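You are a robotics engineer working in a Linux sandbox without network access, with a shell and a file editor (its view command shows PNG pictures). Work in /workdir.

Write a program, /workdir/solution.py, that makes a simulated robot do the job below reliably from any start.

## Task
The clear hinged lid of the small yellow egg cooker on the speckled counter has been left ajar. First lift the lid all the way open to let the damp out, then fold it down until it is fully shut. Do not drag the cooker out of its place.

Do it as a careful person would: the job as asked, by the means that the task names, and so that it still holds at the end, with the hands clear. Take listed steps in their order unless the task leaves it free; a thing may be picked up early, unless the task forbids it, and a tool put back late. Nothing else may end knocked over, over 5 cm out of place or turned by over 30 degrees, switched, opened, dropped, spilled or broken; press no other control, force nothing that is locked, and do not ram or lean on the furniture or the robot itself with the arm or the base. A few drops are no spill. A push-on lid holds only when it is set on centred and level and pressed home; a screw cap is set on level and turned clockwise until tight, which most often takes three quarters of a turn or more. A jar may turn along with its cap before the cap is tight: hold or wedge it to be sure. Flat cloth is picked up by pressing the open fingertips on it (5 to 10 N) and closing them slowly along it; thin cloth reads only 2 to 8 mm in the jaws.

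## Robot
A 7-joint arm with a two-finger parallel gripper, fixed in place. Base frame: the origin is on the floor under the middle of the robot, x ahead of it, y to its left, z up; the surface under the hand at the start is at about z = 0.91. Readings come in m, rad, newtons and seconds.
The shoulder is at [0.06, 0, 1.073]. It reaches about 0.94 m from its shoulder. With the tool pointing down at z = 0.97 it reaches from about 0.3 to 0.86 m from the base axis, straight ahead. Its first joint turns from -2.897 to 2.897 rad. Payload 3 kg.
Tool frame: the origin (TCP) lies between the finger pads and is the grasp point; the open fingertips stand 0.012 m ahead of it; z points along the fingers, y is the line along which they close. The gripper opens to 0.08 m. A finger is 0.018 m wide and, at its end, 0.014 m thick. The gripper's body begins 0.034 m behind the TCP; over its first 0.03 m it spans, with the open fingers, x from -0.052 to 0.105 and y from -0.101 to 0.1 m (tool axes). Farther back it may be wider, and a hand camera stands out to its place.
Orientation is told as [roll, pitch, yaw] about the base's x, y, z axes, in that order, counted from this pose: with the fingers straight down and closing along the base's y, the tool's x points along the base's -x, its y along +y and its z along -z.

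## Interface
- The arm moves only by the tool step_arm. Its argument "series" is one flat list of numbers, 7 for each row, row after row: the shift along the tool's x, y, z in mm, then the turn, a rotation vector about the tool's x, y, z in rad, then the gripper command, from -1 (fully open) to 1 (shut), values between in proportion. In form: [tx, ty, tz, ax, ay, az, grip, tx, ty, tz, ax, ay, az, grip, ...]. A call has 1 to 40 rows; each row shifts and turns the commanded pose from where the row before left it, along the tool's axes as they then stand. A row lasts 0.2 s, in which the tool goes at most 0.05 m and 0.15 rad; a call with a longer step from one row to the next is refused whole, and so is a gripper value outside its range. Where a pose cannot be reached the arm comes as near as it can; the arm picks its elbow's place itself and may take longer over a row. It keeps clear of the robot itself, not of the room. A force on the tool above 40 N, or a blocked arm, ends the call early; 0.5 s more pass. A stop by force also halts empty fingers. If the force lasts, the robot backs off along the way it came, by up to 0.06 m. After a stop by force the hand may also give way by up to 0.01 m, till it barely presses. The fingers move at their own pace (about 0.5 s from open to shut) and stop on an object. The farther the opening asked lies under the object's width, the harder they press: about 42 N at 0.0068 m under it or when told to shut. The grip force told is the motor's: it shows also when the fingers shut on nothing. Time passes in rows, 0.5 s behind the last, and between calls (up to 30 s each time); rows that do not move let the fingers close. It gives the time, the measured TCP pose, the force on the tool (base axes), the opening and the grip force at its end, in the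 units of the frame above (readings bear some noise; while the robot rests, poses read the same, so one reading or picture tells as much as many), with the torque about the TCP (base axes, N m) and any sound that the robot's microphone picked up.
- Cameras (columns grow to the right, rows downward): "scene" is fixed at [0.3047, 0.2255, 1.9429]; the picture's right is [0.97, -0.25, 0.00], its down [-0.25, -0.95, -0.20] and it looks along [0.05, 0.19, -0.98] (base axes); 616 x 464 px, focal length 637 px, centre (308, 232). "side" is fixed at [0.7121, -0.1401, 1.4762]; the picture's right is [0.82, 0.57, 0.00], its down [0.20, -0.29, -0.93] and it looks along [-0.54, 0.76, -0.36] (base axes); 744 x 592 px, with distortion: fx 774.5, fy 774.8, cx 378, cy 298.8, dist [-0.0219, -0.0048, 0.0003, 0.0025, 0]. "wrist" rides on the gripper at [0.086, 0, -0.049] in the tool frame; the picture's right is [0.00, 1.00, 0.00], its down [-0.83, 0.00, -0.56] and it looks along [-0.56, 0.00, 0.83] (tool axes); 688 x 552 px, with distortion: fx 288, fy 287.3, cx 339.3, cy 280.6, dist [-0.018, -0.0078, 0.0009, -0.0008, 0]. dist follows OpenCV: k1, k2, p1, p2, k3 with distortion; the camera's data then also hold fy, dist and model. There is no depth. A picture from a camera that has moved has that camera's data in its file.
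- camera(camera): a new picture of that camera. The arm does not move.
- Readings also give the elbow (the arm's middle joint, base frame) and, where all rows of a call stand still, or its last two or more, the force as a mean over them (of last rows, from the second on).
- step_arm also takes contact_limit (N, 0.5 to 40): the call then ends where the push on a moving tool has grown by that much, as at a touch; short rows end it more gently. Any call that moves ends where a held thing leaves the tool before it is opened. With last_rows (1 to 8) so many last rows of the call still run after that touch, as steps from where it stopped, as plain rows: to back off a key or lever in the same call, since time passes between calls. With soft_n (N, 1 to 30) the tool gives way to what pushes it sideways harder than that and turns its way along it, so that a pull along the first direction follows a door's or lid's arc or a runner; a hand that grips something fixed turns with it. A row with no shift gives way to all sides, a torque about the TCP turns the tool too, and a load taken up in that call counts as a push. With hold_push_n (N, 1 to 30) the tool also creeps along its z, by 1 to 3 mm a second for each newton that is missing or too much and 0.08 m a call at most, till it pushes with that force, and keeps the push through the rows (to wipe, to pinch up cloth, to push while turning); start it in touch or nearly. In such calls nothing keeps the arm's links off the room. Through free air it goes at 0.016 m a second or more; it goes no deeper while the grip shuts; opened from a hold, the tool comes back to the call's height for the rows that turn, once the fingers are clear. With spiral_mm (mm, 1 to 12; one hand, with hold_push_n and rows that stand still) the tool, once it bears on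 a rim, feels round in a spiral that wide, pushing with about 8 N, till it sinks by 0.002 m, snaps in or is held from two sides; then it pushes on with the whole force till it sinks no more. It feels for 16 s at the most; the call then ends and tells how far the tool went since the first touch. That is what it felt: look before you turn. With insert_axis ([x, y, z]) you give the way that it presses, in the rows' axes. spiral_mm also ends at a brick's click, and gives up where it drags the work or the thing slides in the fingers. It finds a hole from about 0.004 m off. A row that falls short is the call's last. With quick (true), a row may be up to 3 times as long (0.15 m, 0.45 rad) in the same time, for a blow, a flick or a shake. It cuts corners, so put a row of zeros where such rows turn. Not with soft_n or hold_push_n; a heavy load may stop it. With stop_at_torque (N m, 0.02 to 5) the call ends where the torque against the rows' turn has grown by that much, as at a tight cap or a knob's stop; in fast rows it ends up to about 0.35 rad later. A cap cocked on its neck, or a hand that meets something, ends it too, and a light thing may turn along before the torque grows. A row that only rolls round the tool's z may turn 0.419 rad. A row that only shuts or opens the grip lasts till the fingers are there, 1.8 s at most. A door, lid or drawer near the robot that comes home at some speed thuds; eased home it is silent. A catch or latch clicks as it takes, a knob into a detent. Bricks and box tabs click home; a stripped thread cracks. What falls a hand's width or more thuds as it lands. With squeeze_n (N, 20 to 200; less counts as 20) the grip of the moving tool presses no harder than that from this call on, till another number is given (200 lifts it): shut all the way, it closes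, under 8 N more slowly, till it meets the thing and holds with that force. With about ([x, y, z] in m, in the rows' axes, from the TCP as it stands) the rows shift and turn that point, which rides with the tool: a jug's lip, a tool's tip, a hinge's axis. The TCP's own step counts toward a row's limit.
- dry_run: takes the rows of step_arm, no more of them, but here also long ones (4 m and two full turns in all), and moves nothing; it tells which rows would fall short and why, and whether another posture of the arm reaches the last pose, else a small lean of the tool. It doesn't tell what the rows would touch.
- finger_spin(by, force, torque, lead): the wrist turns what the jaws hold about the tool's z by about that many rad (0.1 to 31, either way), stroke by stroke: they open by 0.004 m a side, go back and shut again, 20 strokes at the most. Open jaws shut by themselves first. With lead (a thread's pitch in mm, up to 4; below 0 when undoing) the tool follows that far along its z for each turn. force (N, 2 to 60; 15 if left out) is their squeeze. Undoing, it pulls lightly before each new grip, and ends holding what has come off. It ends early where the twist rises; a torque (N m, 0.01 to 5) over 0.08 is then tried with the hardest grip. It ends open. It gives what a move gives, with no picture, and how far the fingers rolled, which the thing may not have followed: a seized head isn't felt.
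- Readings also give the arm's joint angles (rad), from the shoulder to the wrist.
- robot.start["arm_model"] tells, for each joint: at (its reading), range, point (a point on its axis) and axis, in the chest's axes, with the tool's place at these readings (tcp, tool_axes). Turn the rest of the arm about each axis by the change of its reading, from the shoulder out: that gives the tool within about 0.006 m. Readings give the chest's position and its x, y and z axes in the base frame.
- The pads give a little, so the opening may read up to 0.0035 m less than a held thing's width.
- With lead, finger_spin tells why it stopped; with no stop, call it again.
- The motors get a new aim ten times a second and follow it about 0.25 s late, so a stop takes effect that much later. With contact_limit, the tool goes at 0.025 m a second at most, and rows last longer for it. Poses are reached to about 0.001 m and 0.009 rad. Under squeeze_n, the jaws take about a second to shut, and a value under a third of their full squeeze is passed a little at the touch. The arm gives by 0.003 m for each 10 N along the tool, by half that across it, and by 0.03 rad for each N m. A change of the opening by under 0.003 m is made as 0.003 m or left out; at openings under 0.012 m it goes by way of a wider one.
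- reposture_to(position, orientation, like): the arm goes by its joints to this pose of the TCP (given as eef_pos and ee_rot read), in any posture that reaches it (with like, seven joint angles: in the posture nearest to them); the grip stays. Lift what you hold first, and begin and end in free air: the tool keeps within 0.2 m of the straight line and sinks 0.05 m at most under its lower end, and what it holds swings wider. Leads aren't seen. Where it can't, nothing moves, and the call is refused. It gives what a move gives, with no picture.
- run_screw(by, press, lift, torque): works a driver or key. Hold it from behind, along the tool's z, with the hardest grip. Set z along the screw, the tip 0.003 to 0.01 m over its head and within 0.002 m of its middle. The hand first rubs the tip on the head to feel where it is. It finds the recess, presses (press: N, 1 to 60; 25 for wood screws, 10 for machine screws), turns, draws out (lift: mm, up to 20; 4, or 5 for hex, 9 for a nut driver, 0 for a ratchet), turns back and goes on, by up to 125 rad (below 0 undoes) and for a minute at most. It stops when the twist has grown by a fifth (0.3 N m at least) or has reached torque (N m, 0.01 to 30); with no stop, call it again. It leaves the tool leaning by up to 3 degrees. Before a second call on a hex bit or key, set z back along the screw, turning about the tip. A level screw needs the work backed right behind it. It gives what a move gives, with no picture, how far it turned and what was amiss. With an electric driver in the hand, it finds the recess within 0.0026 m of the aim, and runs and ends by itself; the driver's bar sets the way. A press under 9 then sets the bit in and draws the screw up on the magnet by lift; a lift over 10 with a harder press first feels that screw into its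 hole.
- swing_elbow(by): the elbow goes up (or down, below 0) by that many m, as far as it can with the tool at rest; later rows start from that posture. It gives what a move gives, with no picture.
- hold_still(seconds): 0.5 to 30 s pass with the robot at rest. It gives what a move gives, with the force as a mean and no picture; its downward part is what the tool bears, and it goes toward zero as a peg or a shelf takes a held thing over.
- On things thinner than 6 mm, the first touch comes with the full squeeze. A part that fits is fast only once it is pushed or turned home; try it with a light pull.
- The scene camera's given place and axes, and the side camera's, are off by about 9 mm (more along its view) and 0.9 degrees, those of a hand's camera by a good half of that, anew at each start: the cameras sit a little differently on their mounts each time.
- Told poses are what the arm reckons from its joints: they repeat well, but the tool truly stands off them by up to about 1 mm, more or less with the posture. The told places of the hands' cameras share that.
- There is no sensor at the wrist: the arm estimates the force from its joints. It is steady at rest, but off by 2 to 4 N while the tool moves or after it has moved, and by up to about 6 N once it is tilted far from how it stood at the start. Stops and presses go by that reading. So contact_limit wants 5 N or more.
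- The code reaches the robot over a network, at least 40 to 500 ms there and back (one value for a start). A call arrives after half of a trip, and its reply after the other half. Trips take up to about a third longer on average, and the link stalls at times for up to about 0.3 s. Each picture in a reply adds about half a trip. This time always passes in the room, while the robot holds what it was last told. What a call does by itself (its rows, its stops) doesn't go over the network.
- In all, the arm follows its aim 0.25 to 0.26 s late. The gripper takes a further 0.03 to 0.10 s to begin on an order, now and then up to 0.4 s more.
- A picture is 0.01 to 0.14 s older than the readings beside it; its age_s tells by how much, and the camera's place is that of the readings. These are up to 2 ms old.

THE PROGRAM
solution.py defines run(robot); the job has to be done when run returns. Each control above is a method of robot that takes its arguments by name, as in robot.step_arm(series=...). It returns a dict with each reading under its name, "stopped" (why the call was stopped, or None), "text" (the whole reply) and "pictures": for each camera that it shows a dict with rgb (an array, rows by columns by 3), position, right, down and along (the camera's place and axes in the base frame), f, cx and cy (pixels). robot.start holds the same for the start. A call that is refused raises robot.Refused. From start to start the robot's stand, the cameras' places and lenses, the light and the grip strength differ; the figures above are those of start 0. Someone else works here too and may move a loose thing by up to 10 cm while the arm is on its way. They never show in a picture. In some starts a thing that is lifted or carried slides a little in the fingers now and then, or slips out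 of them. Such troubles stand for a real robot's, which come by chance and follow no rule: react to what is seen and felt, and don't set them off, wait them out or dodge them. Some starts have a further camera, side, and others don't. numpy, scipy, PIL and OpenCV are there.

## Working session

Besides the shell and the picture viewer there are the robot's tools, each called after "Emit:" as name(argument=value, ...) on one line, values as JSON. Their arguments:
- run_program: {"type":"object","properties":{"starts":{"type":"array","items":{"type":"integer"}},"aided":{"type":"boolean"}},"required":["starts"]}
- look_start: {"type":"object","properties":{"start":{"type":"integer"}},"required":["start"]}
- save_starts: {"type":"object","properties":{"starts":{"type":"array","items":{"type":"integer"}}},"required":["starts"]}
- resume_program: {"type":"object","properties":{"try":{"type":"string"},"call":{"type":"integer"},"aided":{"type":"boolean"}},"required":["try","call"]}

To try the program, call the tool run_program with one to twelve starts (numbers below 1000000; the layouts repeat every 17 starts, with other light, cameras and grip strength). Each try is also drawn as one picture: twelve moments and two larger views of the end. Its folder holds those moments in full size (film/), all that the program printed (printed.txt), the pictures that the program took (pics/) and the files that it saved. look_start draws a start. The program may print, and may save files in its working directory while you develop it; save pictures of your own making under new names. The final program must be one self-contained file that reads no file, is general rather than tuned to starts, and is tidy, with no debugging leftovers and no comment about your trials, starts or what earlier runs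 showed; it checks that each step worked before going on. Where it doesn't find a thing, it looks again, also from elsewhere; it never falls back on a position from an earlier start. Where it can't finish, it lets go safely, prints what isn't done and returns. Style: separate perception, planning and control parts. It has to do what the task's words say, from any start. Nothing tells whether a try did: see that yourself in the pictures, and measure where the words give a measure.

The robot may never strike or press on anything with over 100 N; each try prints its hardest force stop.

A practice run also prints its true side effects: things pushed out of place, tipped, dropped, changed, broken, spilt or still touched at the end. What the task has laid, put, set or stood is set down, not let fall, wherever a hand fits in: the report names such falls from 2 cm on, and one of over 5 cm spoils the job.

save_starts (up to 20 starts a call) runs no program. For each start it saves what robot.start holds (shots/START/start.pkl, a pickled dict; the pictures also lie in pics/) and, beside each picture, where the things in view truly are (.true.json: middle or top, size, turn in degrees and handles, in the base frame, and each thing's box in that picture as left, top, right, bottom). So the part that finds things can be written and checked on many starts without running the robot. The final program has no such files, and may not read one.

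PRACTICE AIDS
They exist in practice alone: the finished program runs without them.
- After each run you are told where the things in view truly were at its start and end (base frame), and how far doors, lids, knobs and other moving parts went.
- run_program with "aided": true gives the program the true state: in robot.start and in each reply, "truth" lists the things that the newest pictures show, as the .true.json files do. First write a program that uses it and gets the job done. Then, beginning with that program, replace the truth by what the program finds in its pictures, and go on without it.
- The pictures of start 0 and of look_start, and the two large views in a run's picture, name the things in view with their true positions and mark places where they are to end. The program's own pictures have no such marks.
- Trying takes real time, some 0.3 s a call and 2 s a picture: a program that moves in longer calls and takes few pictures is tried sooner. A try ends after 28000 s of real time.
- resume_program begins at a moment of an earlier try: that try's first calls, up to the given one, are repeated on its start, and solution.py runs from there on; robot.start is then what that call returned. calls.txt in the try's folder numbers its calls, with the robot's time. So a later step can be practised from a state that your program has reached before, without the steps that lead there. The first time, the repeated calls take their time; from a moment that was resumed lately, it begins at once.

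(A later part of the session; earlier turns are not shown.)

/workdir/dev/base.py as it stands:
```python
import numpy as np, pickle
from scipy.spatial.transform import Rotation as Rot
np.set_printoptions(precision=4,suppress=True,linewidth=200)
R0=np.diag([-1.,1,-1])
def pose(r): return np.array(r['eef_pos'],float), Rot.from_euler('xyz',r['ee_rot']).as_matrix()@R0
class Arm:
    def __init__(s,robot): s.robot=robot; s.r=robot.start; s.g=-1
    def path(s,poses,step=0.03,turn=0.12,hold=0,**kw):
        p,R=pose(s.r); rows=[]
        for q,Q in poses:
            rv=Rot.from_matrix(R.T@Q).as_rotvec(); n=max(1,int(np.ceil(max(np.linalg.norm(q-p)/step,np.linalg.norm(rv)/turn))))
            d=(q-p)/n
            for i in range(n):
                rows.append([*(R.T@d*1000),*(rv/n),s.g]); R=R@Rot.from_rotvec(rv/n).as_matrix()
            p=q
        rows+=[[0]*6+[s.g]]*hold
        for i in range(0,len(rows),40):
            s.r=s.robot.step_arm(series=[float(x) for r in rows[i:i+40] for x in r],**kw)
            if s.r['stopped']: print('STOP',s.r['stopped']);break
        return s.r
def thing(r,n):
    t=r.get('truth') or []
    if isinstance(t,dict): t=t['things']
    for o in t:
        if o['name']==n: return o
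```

View /workdir/dev/z.png

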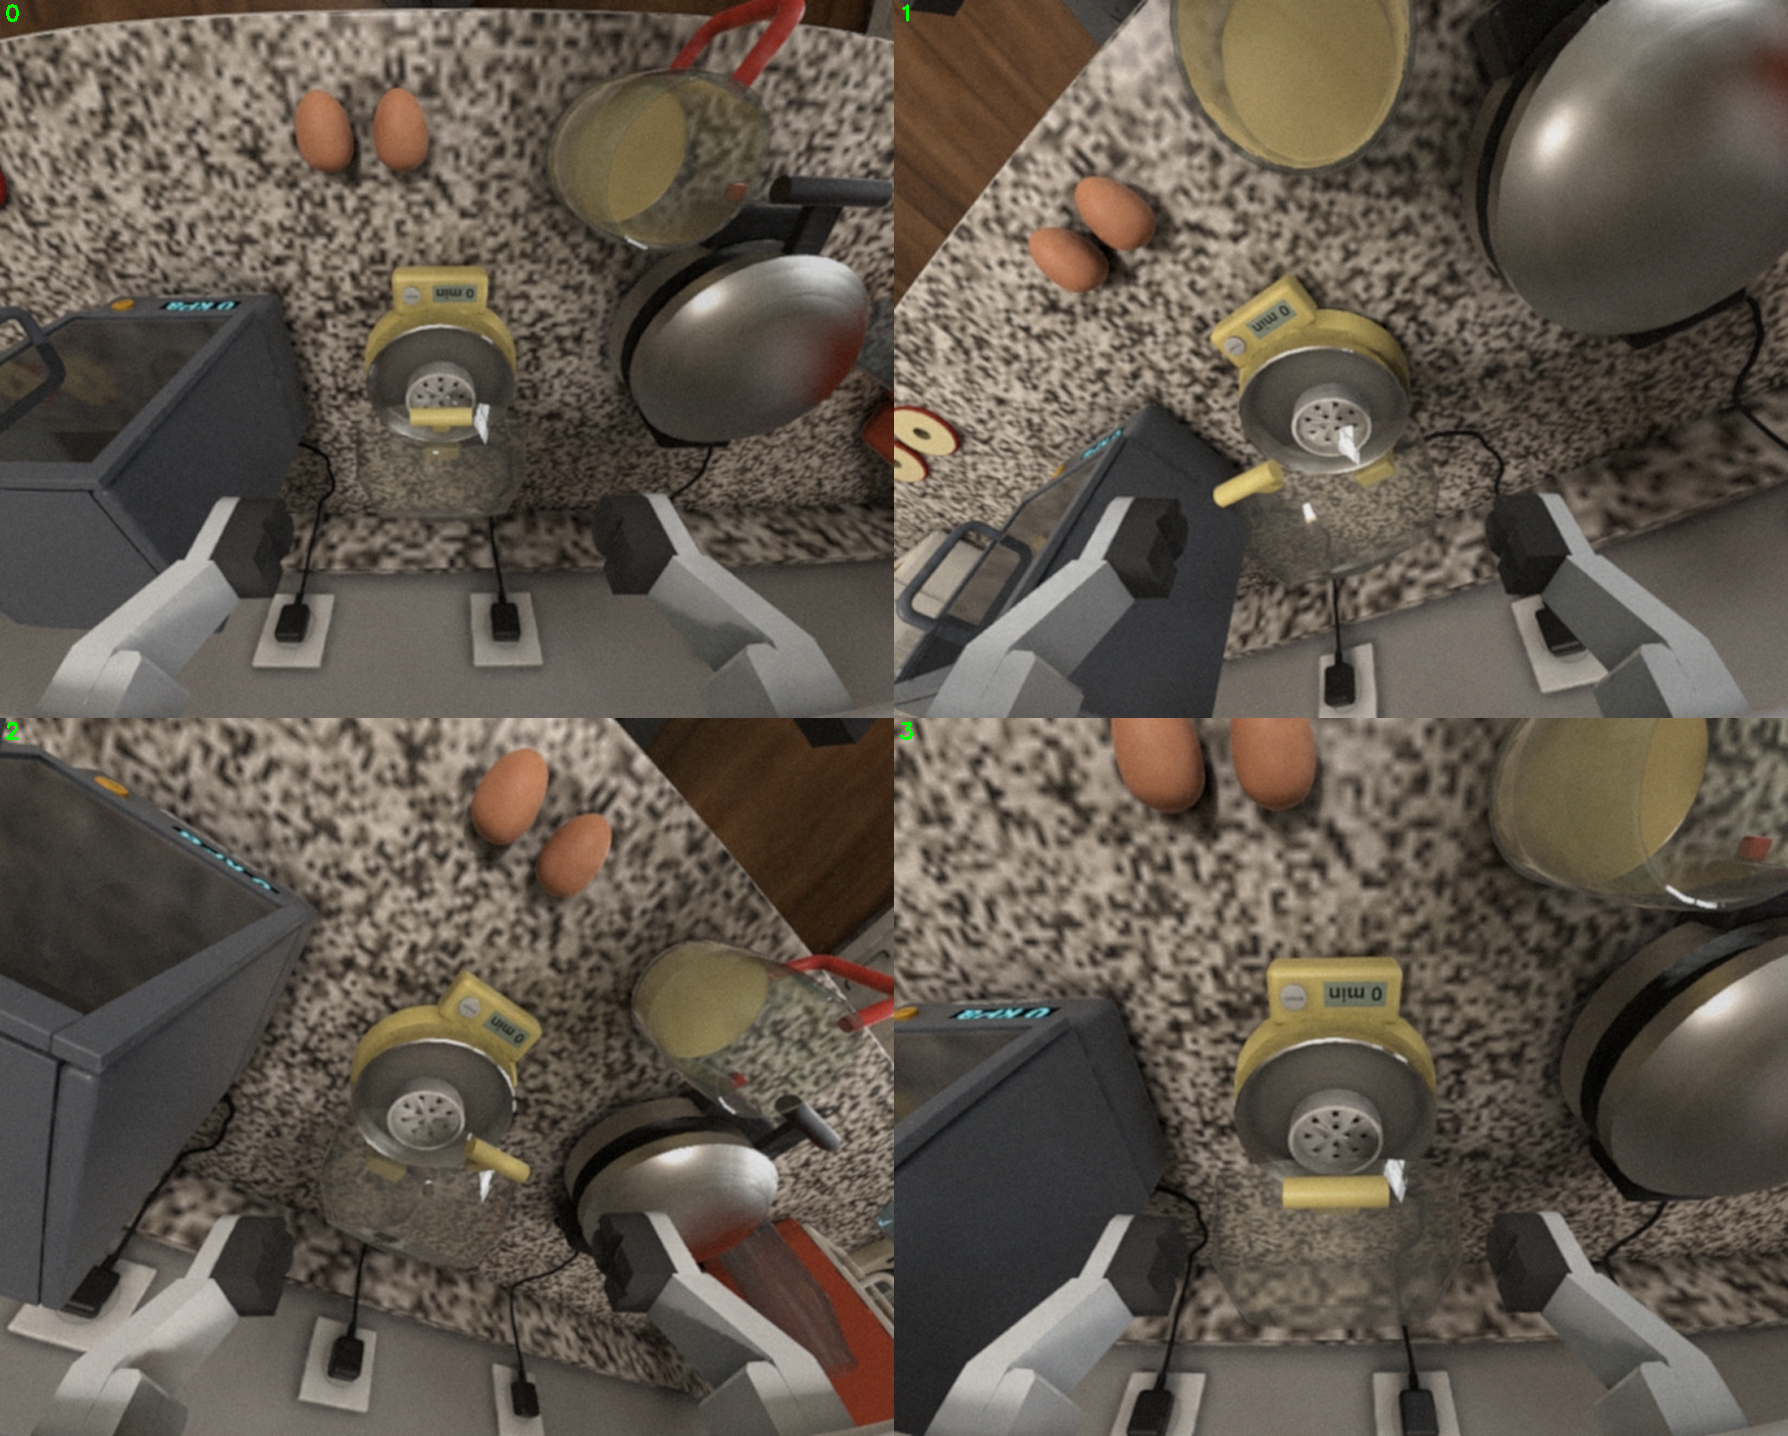

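```bash
cd /workdir; python3 - <<'E'
s=open('dev/base.py').read()
s=s.replace("s.g=-1\n","s.g=-1; s.cmd=pose(s.r)\n").replace("p,R=pose(s.r); rows=[]","p,R=s.cmd; rows=[]").replace("        rows+=[[0]*6","        s.cmd=(p,R)\n        rows+=[[0]*6").replace("s.r['stopped']);break","s.r['stopped']);s.cmd=pose(s.r);break")
open('dev/base.py','w').write(s)
E
cat dev/base.py > solution.py; cat >> solution.py <<'E'
def run(robot):
    A=Arm(robot); out=open('log.txt','w'); shots=[]; S={}
    def loc(r):
        l=thing(r,'egg cooker lid'); a=np.array(l['axis'],float)*[1,1,0];a/=np.linalg.norm(a)
        S['F']=np.c_[np.cross(a,[0,0,1]),a,[0,0,1]];S['O']=np.array(l['pivot'])
    loc(robot.start);F0,O0=S['F'],S['O']
    def P(x,y,z,pitch=0,yaw=0,roll=0): return S['O']+S['F']@[x,y,z], S['F']@Rot.from_euler('xyz',[roll,-pitch,yaw],degrees=True).as_matrix()@R0
    def shot(tag):
        r=robot.camera(camera='wrist');shots.append((tag,r));A.r=r
        if thing(r,'egg cooker lid'):loc(r)
    def H(d,back=0,dr=0):
        t=np.radians(d+5); p=15+30*d/105;R=.1917+dr
        return P(-R*np.cos(t)-back*np.sin(np.radians(p)),0,R*np.sin(t)+back*np.cos(np.radians(p)),p)
    def log(tag):
        r=A.r;l=thing(r,'egg cooker lid')
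        print(tag,'err',(F0.T@(pose(r)[0]-A.cmd[0])*1000).round(1),'F',(F0.T@r['wrist_force']).round(1),r['opening'],l and (l['now'],(F0.T@(l['pivot']-O0)*1000).round().tolist(),(pose(r)[1].T@(l['handles'][0]-pose(r)[0])*1000).round().tolist()),r.get('heard',''),file=out)
    for k,v in enumerate([(-.23,0,.25,25),(-.22,.10,.22,10,-35),(-.22,-.09,.22,10,35)]):
        A.path([P(*v)]);shot(f'v{k}');log(f'v{k}')
    A.path([H(30,.10)]);shot('far')
    A.path([H(30,.04)]);shot('pre');log('pre')
    A.path([H(30)],step=.01);log('at')
    A.g=1;A.path([H(30)],hold=6,squeeze_n=20);log('grip')
    cur=30
    for d in [50,70,90,100,105,106.5]:
        A.path([H(x,0,-.001) for x in np.linspace(cur,d,int(abs(d-cur)/2.5)+2)[1:]]);cur=d;log(d)
    A.path([H(105)]);log('ease')
    A.g=-1;A.path([H(105)],hold=4);log('rel')
    A.path([H(105,.05),P(-.23,0,.25,25)]);shot('open');log('open')
    cur=thing(A.r,'egg cooker lid')['now']
    A.path([H(cur,.04)]);shot('pre2');log('pre2')
    A.path([H(cur)],step=.01)
    A.g=1;A.path([H(cur)],hold=6);log('grip')
    for d in [85,65,45,25,10,3,0,-1]:
        A.path([H(x,0,-.001) for x in np.linspace(cur,d,int(abs(d-cur)/(2.5 if d>0 else .6))+2)[1:]]);cur=d;log(d)
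    A.g=-1;A.path([H(0)],hold=4);log('rel')
    A.path([H(0,.035)]);shot('shut');log('shut')
    A.path([H(0,.2)]);shot('end');log('up')
    out.close();pickle.dump([('start',dict(robot.start))]+[(t,dict(r)) for t,r in shots],open('shots.pkl','wb'))
E
```

```text
(no output)
```

Emit:
run_program(starts=[0,1,3,4,5,6,7,8], aided=true)

```text
start 0: the program crashed; ended at 2 s after 2 calls; force stops 0; side effects: none; picture: runs/003_start0/film.png
truly, at the start (base frame, m): egg cooker lid middle [0.455, 0.483, 1.066], turned to 30.0 degrees (shut 0.0, open 105.0); waffle iron lid middle [0.194, 0.618, 1.001], turned to -0.0 degrees (shut 0.0, open 100.0); batter jug middle [0.158, 0.403, 0.975], turned -165.0 degrees; waffle iron middle [0.197, 0.621, 0.951], turned -45.0 degrees; waffle iron switch middle [0.122, 0.511, 0.931], slid to -0.0 (shut 0.0, open 0.012); egg cooker start button middle [0.384, 0.374, 0.948], slid to -0.0 (shut 0.0, open 0.003); egg cooker middle [0.426, 0.455, 0.945], turned -45.0 degrees; egg middle [0.293, 0.279, 0.931], turned -135.0 degrees; soda flask middle [0.057, 0.778, 1.012], turned -45.0 degrees
truly, at the end (base frame, m): egg cooker lid middle [0.455, 0.483, 1.066], turned to 30.0 degrees (shut 0.0, open 105.0); egg cooker start button middle [0.384, 0.374, 0.948], slid to -0.0 (shut 0.0, open 0.003); jar sealer door middle [0.547, 0.215, 1.066], turned to 0.0 degrees (shut 0.0, open 110.0); batter jug middle [0.158, 0.403, 0.975], turned -165.0 degrees; egg middle [0.293, 0.279, 0.931], turned -135.0 degrees; egg middle [0.336, 0.237, 0.931], turned -135.0 degrees; egg cooker middle [0.426, 0.455, 0.945], turned -45.0 degrees; jar sealer middle [0.608, 0.283, 1.035], turned -45.0 degrees; waffle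 iron lid middle [0.194, 0.618, 1.001], turned to -0.0 degrees (shut 0.0, open 100.0); waffle iron switch middle [0.122, 0.511, 0.931], slid to -0.0 (shut 0.0, open 0.012); waffle iron middle [0.197, 0.621, 0.951], turned -45.0 degrees; jar sealer seal button middle [0.586, 0.183, 0.947], slid to -0.0 (shut 0.0, open 0.003)
truly, parts that move: egg cooker lid turns from 0 (shut) to 105 (open) degrees: 30 at the start, 30 to 30 on the way, 30 at the end; waffle iron lid turns from 0 (shut) to 100 (open) degrees: -0 at the start, -0 to -0 on the way, -0 at the end; waffle iron switch slides from 0 (shut) to 12 (open) mm: -0 at the start, -0 to -0 on the way, -0 at the end; egg cooker start button slides from 0 (shut) to 3 (open) mm: -0 at the start, -0 to -0 on the way, -0 at the end; jar sealer door turns from 0 (shut) to 110 (open) degrees: 0 at the start, 0 to 0 on the way, 0 at the end; jar sealer seal button slides from 0 (shut) to 3 (open) mm: -0 at the start, -0 to -0 on the way, -0 at the end
Traceback (most recent call last):
  File "solution.py", line 44, in run
    A.path([P(*v)]);shot(f'v{k}');log(f'v{k}')
                                  ~~~^^^^^^^^^
  File "solution.py", line 42, in log
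    print(tag,'err',(F0.T@(pose(r)[0]-A.cmd[0])*1000).round(1),'F',(F0.T@r['wrist_force']).round(1),r['opening'],l and (l['now'],(F0.T@(l['pivot']-O0)*1000).round().tolist(),(pose(r)[1].T@(l['handles'][0]-pose(r)[0])*1000).round().tolist()),r.get('heard',''),file=out)
                           ~~~~^^^
  File "solution.py", line 5, in pose
    def pose(r): return np.array(r['eef_pos'],float), Rot.from_euler('xyz',r['ee_rot']).as_matrix()@R0
                                 ~^^^^^^^^^^^
KeyError: 'eef_pos'

start 1: the program crashed; ended at 3 s after 2 calls; force stops 0; side effects: none; picture: runs/003_start1/film.png
truly, at the start (base frame, m): egg cooker lid middle [0.763, 0.07, 1.066], turned to 30.0 degrees (shut 0.0, open 105.0); jar sealer door middle [0.639, -0.185, 1.066], turned to 0.0 degrees (shut 0.0, open 110.0)
truly, at the end (base frame, m): egg cooker lid middle [0.763, 0.07, 1.066], turned to 30.0 degrees (shut 0.0, open 105.0); egg cooker start button middle [0.636, 0.043, 0.948], slid to -0.0 (shut 0.0, open 0.003); jar sealer door middle [0.639, -0.185, 1.066], turned to 0.0 degrees (shut 0.0, open 110.0); batter jug middle [0.497, 0.223, 0.975], turned 150.0 degrees; egg middle [0.505, 0.04, 0.931], turned -180.0 degrees; egg middle [0.505, -0.02, 0.931], turned -180.0 degrees; egg cooker middle [0.723, 0.07, 0.945], turned -90.0 degrees; jar sealer middle [0.73, -0.18, 1.035], turned -90.0 degrees; waffle iron lid middle [0.674, 0.35, 1.001], turned to -0.0 degrees (shut 0.0, open 100.0); waffle iron switch middle [0.547, 0.325, 0.931], slid to -0.0 (shut 0.0, open 0.012); waffle iron middle [0.678, 0.35, 0.951], turned -90.0 degrees; jar sealer seal button middle [0.644, -0.235, 0.947], slid to -0.0 (shut 0.0, open 0.003)
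truly, parts that move: egg cooker lid turns from 0 (shut) to 105 (open) degrees: 30 at the start, 30 to 30 on the way, 30 at the end; jar sealer door turns from 0 (shut) to 110 (open) degrees: 0 at the start, 0 to 0 on the way, 0 at the end; egg cooker start button slides from 0 (shut) to 3 (open) mm: -0 at the start, -0 to -0 on the way, -0 at the end; waffle iron lid turns from 0 (shut) to 100 (open) degrees: -0 at the start, -0 to -0 on the way, -0 at the end; waffle iron switch slides from 0 (shut) to 12 (open) mm: -0 at the start, -0 to -0 on the way, -0 at the end; jar sealer seal button slides from 0 (shut) to 3 (open) mm: -0 at the start, -0 to -0 on the way, -0 at the end
Traceback (most recent call last):
  File "solution.py", line 44, in run
    A.path([P(*v)]);shot(f'v{k}');log(f'v{k}')
                                  ~~~^^^^^^^^^
  File "solution.py", line 42, in log
    print(tag,'err',(F0.T@(pose(r)[0]-A.cmd[0])*1000).round(1),'F',(F0.T@r['wrist_force']).round(1),r['opening'],l and (l['now'],(F0.T@(l['pivot']-O0)*1000).round().tolist(),(pose(r)[1].T@(l['handles'][0]-pose(r)[0])*1000).round().tolist()),r.get('heard',''),file=out)
                           ~~~~^^^
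  File "solution.py", line 5, in pose
    def pose(r): return np.array(r['eef_pos'],float), Rot.from_euler('xyz',r['ee_rot']).as_matrix()@R0
                                 ~^^^^^^^^^^^
KeyError: 'eef_pos'

start 3: the program crashed; ended at 3 s after 2 calls; force stops 0; side effects: none; picture: runs/003_start3/film.png
truly, at the start (base frame, m): egg cooker lid middle [0.713, -0.03, 1.066], turned to 30.0 degrees (shut 0.0, open 105.0); batter jug middle [0.447, 0.123, 0.975], turned 150.0 degrees; waffle iron lid middle [0.624, 0.25, 1.001], turned to -0.0 degrees (shut 0.0, open 100.0); waffle iron switch middle [0.497, 0.225, 0.931], slid to -0.0 (shut 0.0, open 0.012); waffle iron middle [0.628, 0.25, 0.951], turned -90.0 degrees; soda flask middle [0.64, 0.46, 1.012], turned -90.0 degrees
truly, at the end (base frame, m): egg cooker lid middle [0.713, -0.03, 1.066], turned to 30.0 degrees (shut 0.0, open 105.0); egg cooker start button middle [0.586, -0.057, 0.948], slid to -0.0 (shut 0.0, open 0.003); jar sealer door middle [0.589, -0.285, 1.066], turned to 0.0 degrees (shut 0.0, open 110.0); batter jug middle [0.447, 0.123, 0.975], turned 150.0 degrees; egg middle [0.455, -0.06, 0.931], turned -180.0 degrees; egg middle [0.455, -0.12, 0.931], turned -180.0 degrees; egg cooker middle [0.673, -0.03, 0.945], turned -90.0 degrees; jar sealer middle [0.68, -0.28, 1.035], turned -90.0 degrees; waffle iron lid middle [0.624, 0.25, 1.001], turned to -0.0 degrees (shut 0.0, open 100.0); waffle iron switch middle [0.497, 0.225, 0.931], slid to -0.0 (shut 0.0, open 0.012); waffle iron middle [0.628, 0.25, 0.951], turned -90.0 degrees; mug middle [0.795, -0.034, 1.564], turned -90.0 degrees; jar sealer seal button middle [0.594, -0.335, 0.947], slid to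 -0.0 (shut 0.0, open 0.003)
truly, parts that move: egg cooker lid turns from 0 (shut) to 105 (open) degrees: 30 at the start, 30 to 30 on the way, 30 at the end; waffle iron lid turns from 0 (shut) to 100 (open) degrees: -0 at the start, -0 to -0 on the way, -0 at the end; waffle iron switch slides from 0 (shut) to 12 (open) mm: -0 at the start, -0 to -0 on the way, -0 at the end; egg cooker start button slides from 0 (shut) to 3 (open) mm: -0 at the start, -0 to -0 on the way, -0 at the end; jar sealer door turns from 0 (shut) to 110 (open) degrees: 0 at the start, 0 to 0 on the way, 0 at the end; jar sealer seal button slides from 0 (shut) to 3 (open) mm: -0 at the start, -0 to -0 on the way, -0 at the end
Traceback (most recent call last):
  File "solution.py", line 44, in run
    A.path([P(*v)]);shot(f'v{k}');log(f'v{k}')
                                  ~~~^^^^^^^^^
  File "solution.py", line 42, in log
    print(tag,'err',(F0.T@(pose(r)[0]-A.cmd[0])*1000).round(1),'F',(F0.T@r['wrist_force']).round(1),r['opening'],l and (l['now'],(F0.T@(l['pivot']-O0)*1000).round().tolist(),(pose(r)[1].T@(l['handles'][0]-pose(r)[0])*1000).round().tolist()),r.get('heard',''),file=out)
                           ~~~~^^^
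  File "solution.py", line 5, in pose
    def pose(r): return np.array(r['eef_pos'],float), Rot.from_euler('xyz',r['ee_rot']).as_matrix()@R0
                                 ~^^^^^^^^^^^
KeyError: 'eef_pos'

start 4: the program crashed; ended at 3 s after 2 calls; force stops 0; side effects: none; picture: runs/003_start4/film.png
truly, at the start (base frame, m): egg cooker lid middle [0.455, 0.483, 1.066], turned to 30.0 degrees (shut 0.0, open 105.0); jar sealer door middle [0.547, 0.215, 1.066], turned to 0.0 degrees (shut 0.0, open 110.0); jar sealer middle [0.608, 0.283, 1.035], turned -45.0 degrees; jar sealer seal button middle [0.586, 0.183, 0.947], slid to -0.0 (shut 0.0, open 0.003); egg middle [0.336, 0.237, 0.931], turned -135.0 degrees; egg cooker start button middle [0.384, 0.374, 0.948], slid to -0.0 (shut 0.0, open 0.003); egg middle [0.293, 0.279, 0.931], turned -135.0 degrees; apple ring middle [0.587, 0.007, 0.914], turned 135.0 degrees
truly, at the end (base frame, m): egg cooker lid middle [0.455, 0.483, 1.066], turned to 30.0 degrees (shut 0.0, open 105.0); egg cooker start button middle [0.384, 0.374, 0.948], slid to -0.0 (shut 0.0, open 0.003); jar sealer door middle [0.547, 0.215, 1.066], turned to 0.0 degrees (shut 0.0, open 110.0); batter jug middle [0.158, 0.403, 0.975], turned -165.0 degrees; egg middle [0.293, 0.279, 0.931], turned -135.0 degrees; egg cooker middle [0.426, 0.455, 0.945], turned -45.0 degrees; egg middle [0.336, 0.237, 0.931], turned -135.0 degrees; jar sealer middle [0.608, 0.283, 1.035], turned -45.0 degrees; waffle iron lid middle [0.194, 0.618, 1.001], turned to -0.0 degrees (shut 0.0, open 100.0); waffle iron switch middle [0.122, 0.511, 0.931], slid to -0.0 (shut 0.0, open 0.012); waffle iron middle [0.197, 0.621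, 0.951], turned -45.0 degrees; jar sealer seal button middle [0.586, 0.183, 0.947], slid to -0.0 (shut 0.0, open 0.003)
truly, parts that move: egg cooker lid turns from 0 (shut) to 105 (open) degrees: 30 at the start, 30 to 30 on the way, 30 at the end; jar sealer door turns from 0 (shut) to 110 (open) degrees: 0 at the start, 0 to 0 on the way, 0 at the end; jar sealer seal button slides from 0 (shut) to 3 (open) mm: -0 at the start, -0 to -0 on the way, -0 at the end; egg cooker start button slides from 0 (shut) to 3 (open) mm: -0 at the start, -0 to -0 on the way, -0 at the end; waffle iron lid turns from 0 (shut) to 100 (open) degrees: -0 at the start, -0 to -0 on the way, -0 at the end; waffle iron switch slides from 0 (shut) to 12 (open) mm: -0 at the start, -0 to -0 on the way, -0 at the end
Traceback (most recent call last):
  File "solution.py", line 44, in run
    A.path([P(*v)]);shot(f'v{k}');log(f'v{k}')
                                  ~~~^^^^^^^^^
  File "solution.py", line 42, in log
    print(tag,'err',(F0.T@(pose(r)[0]-A.cmd[0])*1000).round(1),'F',(F0.T@r['wrist_force']).round(1),r['opening'],l and (l['now'],(F0.T@(l['pivot']-O0)*1000).round().tolist(),(pose(r)[1].T@(l['handles'][0]-pose(r)[0])*1000).round().tolist()),r.get('heard',''),file=out)
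                           ~~~~^^^
  File "solution.py", line 5, in pose
    def pose(r): return np.array(r['eef_pos'],float), Rot.from_euler('xyz',r['ee_rot']).as_matrix()@R0
                                 ~^^^^^^^^^^^
KeyError: 'eef_pos'

start 5: the program crashed; ended at 3 s after 2 calls; force stops 0; side effects: none; picture: runs/003_start5/film.png
truly, at the start (base frame, m): egg cooker lid middle [0.763, 0.07, 1.066], turned to 30.0 degrees (shut 0.0, open 105.0); jar sealer door middle [0.639, -0.185, 1.066], turned to 0.0 degrees (shut 0.0, open 110.0); egg middle [0.505, -0.02, 0.931], turned -180.0 degrees; apple ring middle [0.52, -0.36, 0.914], turned 90.0 degrees
truly, at the end (base frame, m): egg cooker lid middle [0.763, 0.07, 1.066], turned to 30.0 degrees (shut 0.0, open 105.0); egg cooker start button middle [0.636, 0.043, 0.948], slid to -0.0 (shut 0.0, open 0.003); jar sealer door middle [0.639, -0.185, 1.066], turned to 0.0 degrees (shut 0.0, open 110.0); batter jug middle [0.497, 0.223, 0.975], turned 150.0 degrees; egg middle [0.505, 0.04, 0.931], turned -180.0 degrees; egg cooker middle [0.723, 0.07, 0.945], turned -90.0 degrees; egg middle [0.505, -0.02, 0.931], turned -180.0 degrees; jar sealer middle [0.73, -0.18, 1.035], turned -90.0 degrees; waffle iron lid middle [0.675, 0.35, 1.001], turned to -0.0 degrees (shut 0.0, open 100.0); waffle iron switch middle [0.548, 0.325, 0.931], slid to -0.0 (shut 0.0, open 0.012); waffle iron middle [0.679, 0.35, 0.951], turned -90.0 degrees; jar sealer seal button middle [0.643, -0.235, 0.947], slid to -0.0 (shut 0.0, open 0.003)
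truly, parts that move: egg cooker lid turns from 0 (shut) to 105 (open) degrees: 30 at the start, 30 to 30 on the way, 30 at the end; jar sealer door turns from 0 (shut) to 110 (open) degrees: 0 at the start, 0 to 0 on the way, 0 at the end; egg cooker start button slides from 0 (shut) to 3 (open) mm: -0 at the start, -0 to -0 on the way, -0 at the end; waffle iron lid turns from 0 (shut) to 100 (open) degrees: -0 at the start, -0 to -0 on the way, -0 at the end; waffle iron switch slides from 0 (shut) to 12 (open) mm: -0 at the start, -0 to -0 on the way, -0 at the end; jar sealer seal button slides from 0 (shut) to 3 (open) mm: -0 at the start, -0 to -0 on the way, -0 at the end
Traceback (most recent call last):
  File "solution.py", line 44, in run
    A.path([P(*v)]);shot(f'v{k}');log(f'v{k}')
                                  ~~~^^^^^^^^^
  File "solution.py", line 42, in log
    print(tag,'err',(F0.T@(pose(r)[0]-A.cmd[0])*1000).round(1),'F',(F0.T@r['wrist_force']).round(1),r['opening'],l and (l['now'],(F0.T@(l['pivot']-O0)*1000).round().tolist(),(pose(r)[1].T@(l['handles'][0]-pose(r)[0])*1000).round().tolist()),r.get('heard',''),file=out)
                           ~~~~^^^
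  File "solution.py", line 5, in pose
    def pose(r): return np.array(r['eef_pos'],float), Rot.from_euler('xyz',r['ee_rot']).as_matrix()@R0
                                 ~^^^^^^^^^^^
KeyError: 'eef_pos'

start 6: the program crashed; ended at 3 s after 2 calls; force stops 0; side effects: none; picture: runs/003_start6/film.png
truly, at the start (base frame, m): egg cooker lid middle [0.713, 0.02, 1.066], turned to 30.0 degrees (shut 0.0, open 105.0); batter jug middle [0.447, 0.173, 0.975], turned 150.0 degrees
truly, at the end (base frame, m): egg cooker lid middle [0.713, 0.02, 1.066], turned to 30.0 degrees (shut 0.0, open 105.0); egg cooker start button middle [0.586, -0.007, 0.948], slid to -0.0 (shut 0.0, open 0.003); jar sealer door middle [0.589, -0.235, 1.066], turned to 0.0 degrees (shut 0.0, open 110.0); batter jug middle [0.447, 0.173, 0.975], turned 150.0 degrees; egg middle [0.455, -0.01, 0.931], turned -180.0 degrees; egg middle [0.455, -0.07, 0.931], turned -180.0 degrees; egg cooker middle [0.673, 0.02, 0.945], turned -90.0 degrees; jar sealer middle [0.68, -0.23, 1.035], turned -90.0 degrees; waffle iron lid middle [0.625, 0.3, 1.001], turned to -0.0 degrees (shut 0.0, open 100.0); waffle iron switch middle [0.498, 0.275, 0.931], slid to -0.0 (shut 0.0, open 0.012); waffle iron middle [0.629, 0.3, 0.951], turned -90.0 degrees; jar sealer seal button middle [0.593, -0.285, 0.947], slid to -0.0 (shut 0.0, open 0.003)
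truly, parts that move: egg cooker lid turns from 0 (shut) to 105 (open) degrees: 30 at the start, 30 to 30 on the way, 30 at the end; egg cooker start button slides from 0 (shut) to 3 (open) mm: -0 at the start, -0 to -0 on the way, -0 at the end; jar sealer door turns from 0 (shut) to 110 (open) degrees: 0 at the start, 0 to 0 on the way, 0 at the end; waffle iron lid turns from 0 (shut) to 100 (open) degrees: -0 at the start, -0 to -0 on the way, -0 at the end; waffle iron switch slides from 0 (shut) to 12 (open) mm: -0 at the start, -0 to -0 on the way, -0 at the end; jar sealer seal button slides from 0 (shut) to 3 (open) mm: -0 at the start, -0 to -0 on the way, -0 at the end
Traceback (most recent call last):
  File "solution.py", line 44, in run
    A.path([P(*v)]);shot(f'v{k}');log(f'v{k}')
                                  ~~~^^^^^^^^^
  File "solution.py", line 42, in log
    print(tag,'err',(F0.T@(pose(r)[0]-A.cmd[0])*1000).round(1),'F',(F0.T@r['wrist_force']).round(1),r['opening'],l and (l['now'],(F0.T@(l['pivot']-O0)*1000).round().tolist(),(pose(r)[1].T@(l['handles'][0]-pose(r)[0])*1000).round().tolist()),r.get('heard',''),file=out)
                           ~~~~^^^
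  File "solution.py", line 5, in pose
    def pose(r): return np.array(r['eef_pos'],float), Rot.from_euler('xyz',r['ee_rot']).as_matrix()@R0
                                 ~^^^^^^^^^^^
KeyError: 'eef_pos'

start 7: the program crashed; ended at 3 s after 2 calls; force stops 0; side effects: none; picture: runs/003_start7/film.png
truly, at the start (base frame, m): egg cooker lid middle [0.713, -0.03, 1.066], turned to 30.0 degrees (shut 0.0, open 105.0); jar sealer door middle [0.589, -0.285, 1.066], turned to 0.0 degrees (shut 0.0, open 110.0); egg middle [0.455, -0.12, 0.931], turned -180.0 degrees; egg middle [0.455, -0.06, 0.931], turned -180.0 degrees; jar sealer seal button middle [0.594, -0.335, 0.947], slid to -0.0 (shut 0.0, open 0.003)
truly, at the end (base frame, m): egg cooker lid middle [0.713, -0.03, 1.066], turned to 30.0 degrees (shut 0.0, open 105.0); egg cooker start button middle [0.586, -0.057, 0.948], slid to -0.0 (shut 0.0, open 0.003); jar sealer door middle [0.589, -0.285, 1.066], turned to 0.0 degrees (shut 0.0, open 110.0); batter jug middle [0.447, 0.123, 0.975], turned 150.0 degrees; egg middle [0.455, -0.06, 0.931], turned -180.0 degrees; egg middle [0.455, -0.12, 0.931], turned -180.0 degrees; egg cooker middle [0.673, -0.03, 0.945], turned -90.0 degrees; jar sealer middle [0.68, -0.28, 1.035], turned -90.0 degrees; waffle iron lid middle [0.624, 0.25, 1.001], turned to -0.0 degrees (shut 0.0, open 100.0); waffle iron switch middle [0.497, 0.225, 0.931], slid to -0.0 (shut 0.0, open 0.012); waffle iron middle [0.628, 0.25, 0.951], turned -90.0 degrees; jar sealer seal button middle [0.594, -0.335, 0.947], slid to -0.0 (shut 0.0, open 0.003)
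truly, parts that move: egg cooker lid turns from 0 (shut) to 105 (open) degrees: 30 at the start, 30 to 30 on the way, 30 at the end; jar sealer door turns from 0 (shut) to 110 (open) degrees: 0 at the start, 0 to 0 on the way, 0 at the end; jar sealer seal button slides from 0 (shut) to 3 (open) mm: -0 at the start, -0 to -0 on the way, -0 at the end; egg cooker start button slides from 0 (shut) to 3 (open) mm: -0 at the start, -0 to -0 on the way, -0 at the end; waffle iron lid turns from 0 (shut) to 100 (open) degrees: -0 at the start, -0 to -0 on the way, -0 at the end; waffle iron switch slides from 0 (shut) to 12 (open) mm: -0 at the start, -0 to -0 on the way, -0 at the end
Traceback (most recent call last):
  File "solution.py", line 44, in run
    A.path([P(*v)]);shot(f'v{k}');log(f'v{k}')
                                  ~~~^^^^^^^^^
  File "solution.py", line 42, in log
    print(tag,'err',(F0.T@(pose(r)[0]-A.cmd[0])*1000).round(1),'F',(F0.T@r['wrist_force']).round(1),r['opening'],l and (l['now'],(F0.T@(l['pivot']-O0)*1000).round().tolist(),(pose(r)[1].T@(l['handles'][0]-pose(r)[0])*1000).round().tolist()),r.get('heard',''),file=out)
                           ~~~~^^^
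  File "solution.py", line 5, in pose
    def pose(r): return np.array(r['eef_pos'],float), Rot.from_euler('xyz',r['ee_rot']).as_matrix()@R0
                                 ~^^^^^^^^^^^
KeyError: 'eef_pos'

start 8: the program crashed; ended at 3 s after 2 calls; force stops 0; side effects: none; picture: runs/003_start8/film.png
truly, at the start (base frame, m): egg cooker lid middle [0.455, 0.483, 1.066], turned to 30.0 degrees (shut 0.0, open 105.0); jar sealer door middle [0.547, 0.215, 1.066], turned to 0.0 degrees (shut 0.0, open 110.0); jar sealer middle [0.608, 0.283, 1.035], turned -45.0 degrees; jar sealer seal button middle [0.586, 0.183, 0.947], slid to -0.0 (shut 0.0, open 0.003); egg middle [0.336, 0.237, 0.931], turned -135.0 degrees; egg cooker start button middle [0.384, 0.374, 0.948], slid to -0.0 (shut 0.0, open 0.003); egg middle [0.293, 0.279, 0.931], turned -135.0 degrees; apple ring middle [0.587, 0.007, 0.914], turned 135.0 degrees
truly, at the end (base frame, m): egg cooker lid middle [0.455, 0.483, 1.066], turned to 30.0 degrees (shut 0.0, open 105.0); egg cooker start button middle [0.384, 0.374, 0.948], slid to -0.0 (shut 0.0, open 0.003); jar sealer door middle [0.547, 0.215, 1.066], turned to 0.0 degrees (shut 0.0, open 110.0); batter jug middle [0.158, 0.403, 0.975], turned -165.0 degrees; egg middle [0.293, 0.279, 0.931], turned -135.0 degrees; egg middle [0.336, 0.237, 0.931], turned -135.0 degrees; egg cooker middle [0.426, 0.455, 0.945], turned -45.0 degrees; jar sealer middle [0.608, 0.283, 1.035], turned -45.0 degrees; waffle iron lid middle [0.194, 0.618, 1.001], turned to -0.0 degrees (shut 0.0, open 100.0); waffle iron switch middle [0.122, 0.511, 0.931], slid to -0.0 (shut 0.0, open 0.012); waffle iron middle [0.197, 0.621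, 0.951], turned -45.0 degrees; jar sealer seal button middle [0.586, 0.183, 0.947], slid to -0.0 (shut 0.0, open 0.003)
truly, parts that move: egg cooker lid turns from 0 (shut) to 105 (open) degrees: 30 at the start, 30 to 30 on the way, 30 at the end; jar sealer door turns from 0 (shut) to 110 (open) degrees: 0 at the start, 0 to 0 on the way, 0 at the end; jar sealer seal button slides from 0 (shut) to 3 (open) mm: -0 at the start, -0 to -0 on the way, -0 at the end; egg cooker start button slides from 0 (shut) to 3 (open) mm: -0 at the start, -0 to -0 on the way, -0 at the end; waffle iron lid turns from 0 (shut) to 100 (open) degrees: -0 at the start, -0 to -0 on the way, -0 at the end; waffle iron switch slides from 0 (shut) to 12 (open) mm: -0 at the start, -0 to -0 on the way, -0 at the end
Traceback (most recent call last):
  File "solution.py", line 44, in run
    A.path([P(*v)]);shot(f'v{k}');log(f'v{k}')
                                  ~~~^^^^^^^^^
  File "solution.py", line 42, in log
    print(tag,'err',(F0.T@(pose(r)[0]-A.cmd[0])*1000).round(1),'F',(F0.T@r['wrist_force']).round(1),r['opening'],l and (l['now'],(F0.T@(l['pivot']-O0)*1000).round().tolist(),(pose(r)[1].T@(l['handles'][0]-pose(r)[0])*1000).round().tolist()),r.get('heard',''),file=out)
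                           ~~~~^^^
  File "solution.py", line 5, in pose
    def pose(r): return np.array(r['eef_pos'],float), Rot.from_euler('xyz',r['ee_rot']).as_matrix()@R0
                                 ~^^^^^^^^^^^
KeyError: 'eef_pos'
```

```bash
cd /workdir; sed -i "s/r=robot.camera(camera='wrist');shots/r={**A.r,**robot.camera(camera='wrist')};shots/" solution.py; cp solution.py dev/aided.py
```

```text
(no output)
```

Emit:
run_program(starts=[0], aided=true)

```text
start 0: the program ran to its end; ended at 61 s after 39 calls; force stops 0; side effects: none; picture: runs/004_start0/film.png
truly, at the start (base frame, m): egg cooker lid middle [0.455, 0.483, 1.066], turned to 30.0 degrees (shut 0.0, open 105.0); waffle iron lid middle [0.194, 0.618, 1.001], turned to -0.0 degrees (shut 0.0, open 100.0); batter jug middle [0.158, 0.403, 0.975], turned -165.0 degrees; waffle iron middle [0.197, 0.621, 0.951], turned -45.0 degrees; waffle iron switch middle [0.122, 0.511, 0.931], slid to -0.0 (shut 0.0, open 0.012); egg cooker start button middle [0.384, 0.374, 0.948], slid to -0.0 (shut 0.0, open 0.003); egg cooker middle [0.426, 0.455, 0.945], turned -45.0 degrees; egg middle [0.293, 0.279, 0.931], turned -135.0 degrees; soda flask middle [0.057, 0.778, 1.012], turned -45.0 degrees
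truly, at the end (base frame, m): egg cooker lid middle [0.428, 0.457, 1.026], turned to -0.0 degrees (shut 0.0, open 105.0); egg cooker start button middle [0.383, 0.374, 0.948], slid to -0.0 (shut 0.0, open 0.003); egg middle [0.293, 0.279, 0.931], turned -135.0 degrees; batter jug middle [0.158, 0.403, 0.975], turned -165.0 degrees; egg middle [0.336, 0.237, 0.931], turned -135.0 degrees; jar sealer door middle [0.547, 0.215, 1.066], turned to 0.0 degrees (shut 0.0, open 110.0); egg cooker middle [0.426, 0.455, 0.945], turned -45.0 degrees; waffle iron lid middle [0.194, 0.618, 1.001], turned to -0.0 degrees (shut 0.0, open 100.0); jar sealer middle [0.608, 0.283, 1.035], turned -45.0 degrees; waffle iron switch middle [0.122, 0.511, 0.931], slid to -0.0 (shut 0.0, open 0.012); waffle iron middle [0.197, 0.621, 0.951], turned -45.0 degrees; jar sealer seal button middle [0.586, 0.183, 0.947], slid to -0.0 (shut 0.0, open 0.003)
truly, parts that move: egg cooker lid turns from 0 (shut) to 105 (open) degrees: 30 at the start, -0 to 105 on the way, -0 at the end; waffle iron lid turns from 0 (shut) to 100 (open) degrees: -0 at the start, -0 to -0 on the way, -0 at the end; waffle iron switch slides from 0 (shut) to 12 (open) mm: -0 at the start, -0 to -0 on the way, -0 at the end; egg cooker start button slides from 0 (shut) to 3 (open) mm: -0 at the start, -0 to -0 on the way, -0 at the end; jar sealer door turns from 0 (shut) to 110 (open) degrees: 0 at the start, 0 to 0 on the way, 0 at the end; jar sealer seal button slides from 0 (shut) to 3 (open) mm: -0 at the start, -0 to -0 on the way, -0 at the end; appliance counter middle drawer slides from 0 (shut) to 421 (open) mm: 0 at the start, 0 to 0 on the way, 0 at the end
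```

```bash
cd /workdir; cat runs/004_start0/log.txt; ls runs/004_start0/ runs/004_start0/pics/*wrist.png
```

```text
v0 err [-0.5  0.1 -0.1] F [-0.1  2.5 -0.3] 0.08 (30.0, [0.0, 0.0, 0.0], [-8.0, -0.0, 158.0]) 
v1 err [-0.6  0.1  0.3] F [ 0.1 -0.  -0.1] 0.08 (30.0, [0.0, 0.0, 0.0], [-89.0, -45.0, 128.0]) 
v2 err [-0.3 -0.2  0. ] F [-1.1  2.4  0.3] 0.08 (30.0, [0.0, 0.0, 0.0], [-83.0, 36.0, 127.0]) 
pre err [-0.7  0.8 -0.1] F [-0.8  1.8  0.9] 0.08 (30.0, [0.0, 0.0, 0.0], [-1.0, -1.0, 40.0]) 
at err [-0.5  0.1  0.1] F [-0.5  2.1 -0.8] 0.08 (30.0, [0.0, 0.0, 0.0], [-0.0, -0.0, 0.0]) 
grip err [-0.7  0.2  0. ] F [-0.8  2.8 -1. ] 0.0515 (30.0, [-1.0, 1.0, 0.0], [-0.0, 0.0, 0.0]) 
50 err [-0.6  0.1  1.2] F [-2.4  1.4  2.8] 0.0515 (50.3, [-1.0, -0.0, 0.0], [-1.0, 1.0, -0.0]) 
70 err [-0.4  0.4  0.3] F [-0.9  1.2  1.9] 0.0515 (70.1, [-1.0, 1.0, 0.0], [-0.0, -0.0, -0.0]) 
90 err [-0.7  0.6 -0.4] F [0.1 1.5 1.9] 0.0515 (89.8, [-1.0, 1.0, 0.0], [-1.0, -1.0, -1.0]) 
100 err [-0.4  0.6 -0.5] F [0.8 3.9 1.6] 0.0512 (99.8, [-1.0, 1.0, 0.0], [-1.0, 0.0, -1.0]) 
105 err [-0.3  0.6 -1. ] F [0.4 2.9 1.6] 0.0512 (104.8, [-1.0, 1.0, 0.0], [-1.0, 0.0, -2.0]) 
106.5 err [-0.8  0.5 -0.6] F [-0.8  2.8  2.5] 0.0512 (105.0, [1.0, 1.0, 0.0], [-1.0, 0.0, -2.0]) 
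ease err [-0.2  0.3 -1.7] F [ 0.1  2.6 -1.5] 0.0512 (104.9, [-1.0, 1.0, 0.0], [-1.0, -0.0, -1.0]) 
rel err [-0.2  0.4 -0.7] F [-0.1  2.8 -0.1] 0.08 (104.9, [-1.0, 1.0, 0.0], [-0.0, -0.0, -1.0]) 
open err [-0.7 -0.1 -0.1] F [0.4 1.8 0.2] 0.08 (104.9, [-1.0, 1.0, 0.0], [-239.0, 1.0, 188.0]) 
pre2 err [ 0.1  0.9 -0.7] F [-0.1  1.7  1.6] 0.08 (104.9, [-1.0, 1.0, 0.0], [-1.0, -2.0, 40.0]) 
grip err [-0.4  0.5 -0.5] F [0.5 0.9 0.8] 0.0515 (104.7, [-1.0, 1.0, 0.0], [-0.0, -0.0, 0.0]) 
85 err [-0.6  0.1  0.3] F [ 0.1 -1.1  3. ] 0.0515 (84.8, [-1.0, 1.0, 0.0], [-1.0, -0.0, -0.0]) 
65 err [-0.5  0.4  0.3] F [-1.3 -1.   2. ] 0.0515 (65.0, [0.0, 1.0, 0.0], [-1.0, -0.0, -0.0]) 
45 err [-0.9  0.6  0. ] F [-0.5 -0.6  1.8] 0.0515 (44.8, [0.0, 1.0, 0.0], [-1.0, -1.0, -1.0]) 
25 err [-1.1  0.6  0.4] F [-2.1 -0.7  0.4] 0.0515 (25.2, [-1.0, 1.0, 0.0], [-1.0, 0.0, -1.0]) 
10 err [-1.4  0.6  0.3] F [-1.1  1.7  0.8] 0.0512 (10.3, [-1.0, 1.0, 0.0], [-1.0, 0.0, -1.0]) 
3 err [-1.3  0.9 -0.5] F [-2.6  0.9  0.5] 0.0512 (3.1, [-1.0, 1.0, 0.0], [-0.0, -0.0, -1.0]) 
0 err [-1.   0.8  0.3] F [-0.6  2.1  0.6] 0.0512 (0.4, [-1.0, 1.0, 0.0], [0.0, -0.0, -1.0]) 
-1 err [-0.7  1.   2. ] F [-1.1  1.4  4.8] 0.0512 (-0.0, [-1.0, 1.0, 0.0], [0.0, -0.0, -2.0]) 
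rel err [-0.1  0.7 -0.3] F [0.4 2.2 0.2] 0.08 (-0.0, [-1.0, 1.0, 0.0], [0.0, 0.0, -1.0]) 
shut err [-0.5  0.6 -0.1] F [-0.4  2.5 -0.7] 0.08 (-0.0, [-1.0, 1.0, 0.0], [-0.0, 0.0, 35.0]) 
up err [-0.4  0.5  0.1] F [-1.1  2.3 -0.4] 0.08 (-0.0, [-1.0, 1.0, 0.0], [0.0, -1.0, 200.0]) 
runs/004_start0/pics/000_wrist.png
runs/004_start0/pics/002_wrist.png
runs/004_start0/pics/004_wrist.png
runs/004_start0/pics/007_wrist.png
runs/004_start0/pics/009_wrist.png
runs/004_start0/pics/011_wrist.png
runs/004_start0/pics/026_wrist.png
runs/004_start0/pics/029_wrist.png
runs/004_start0/pics/046_wrist.png
runs/004_start0/pics/048_wrist.png

runs/004_start0/:
calls.txt
film
film.png
log.txt
pics
printed.txt
shots.pkl
solution.py
```

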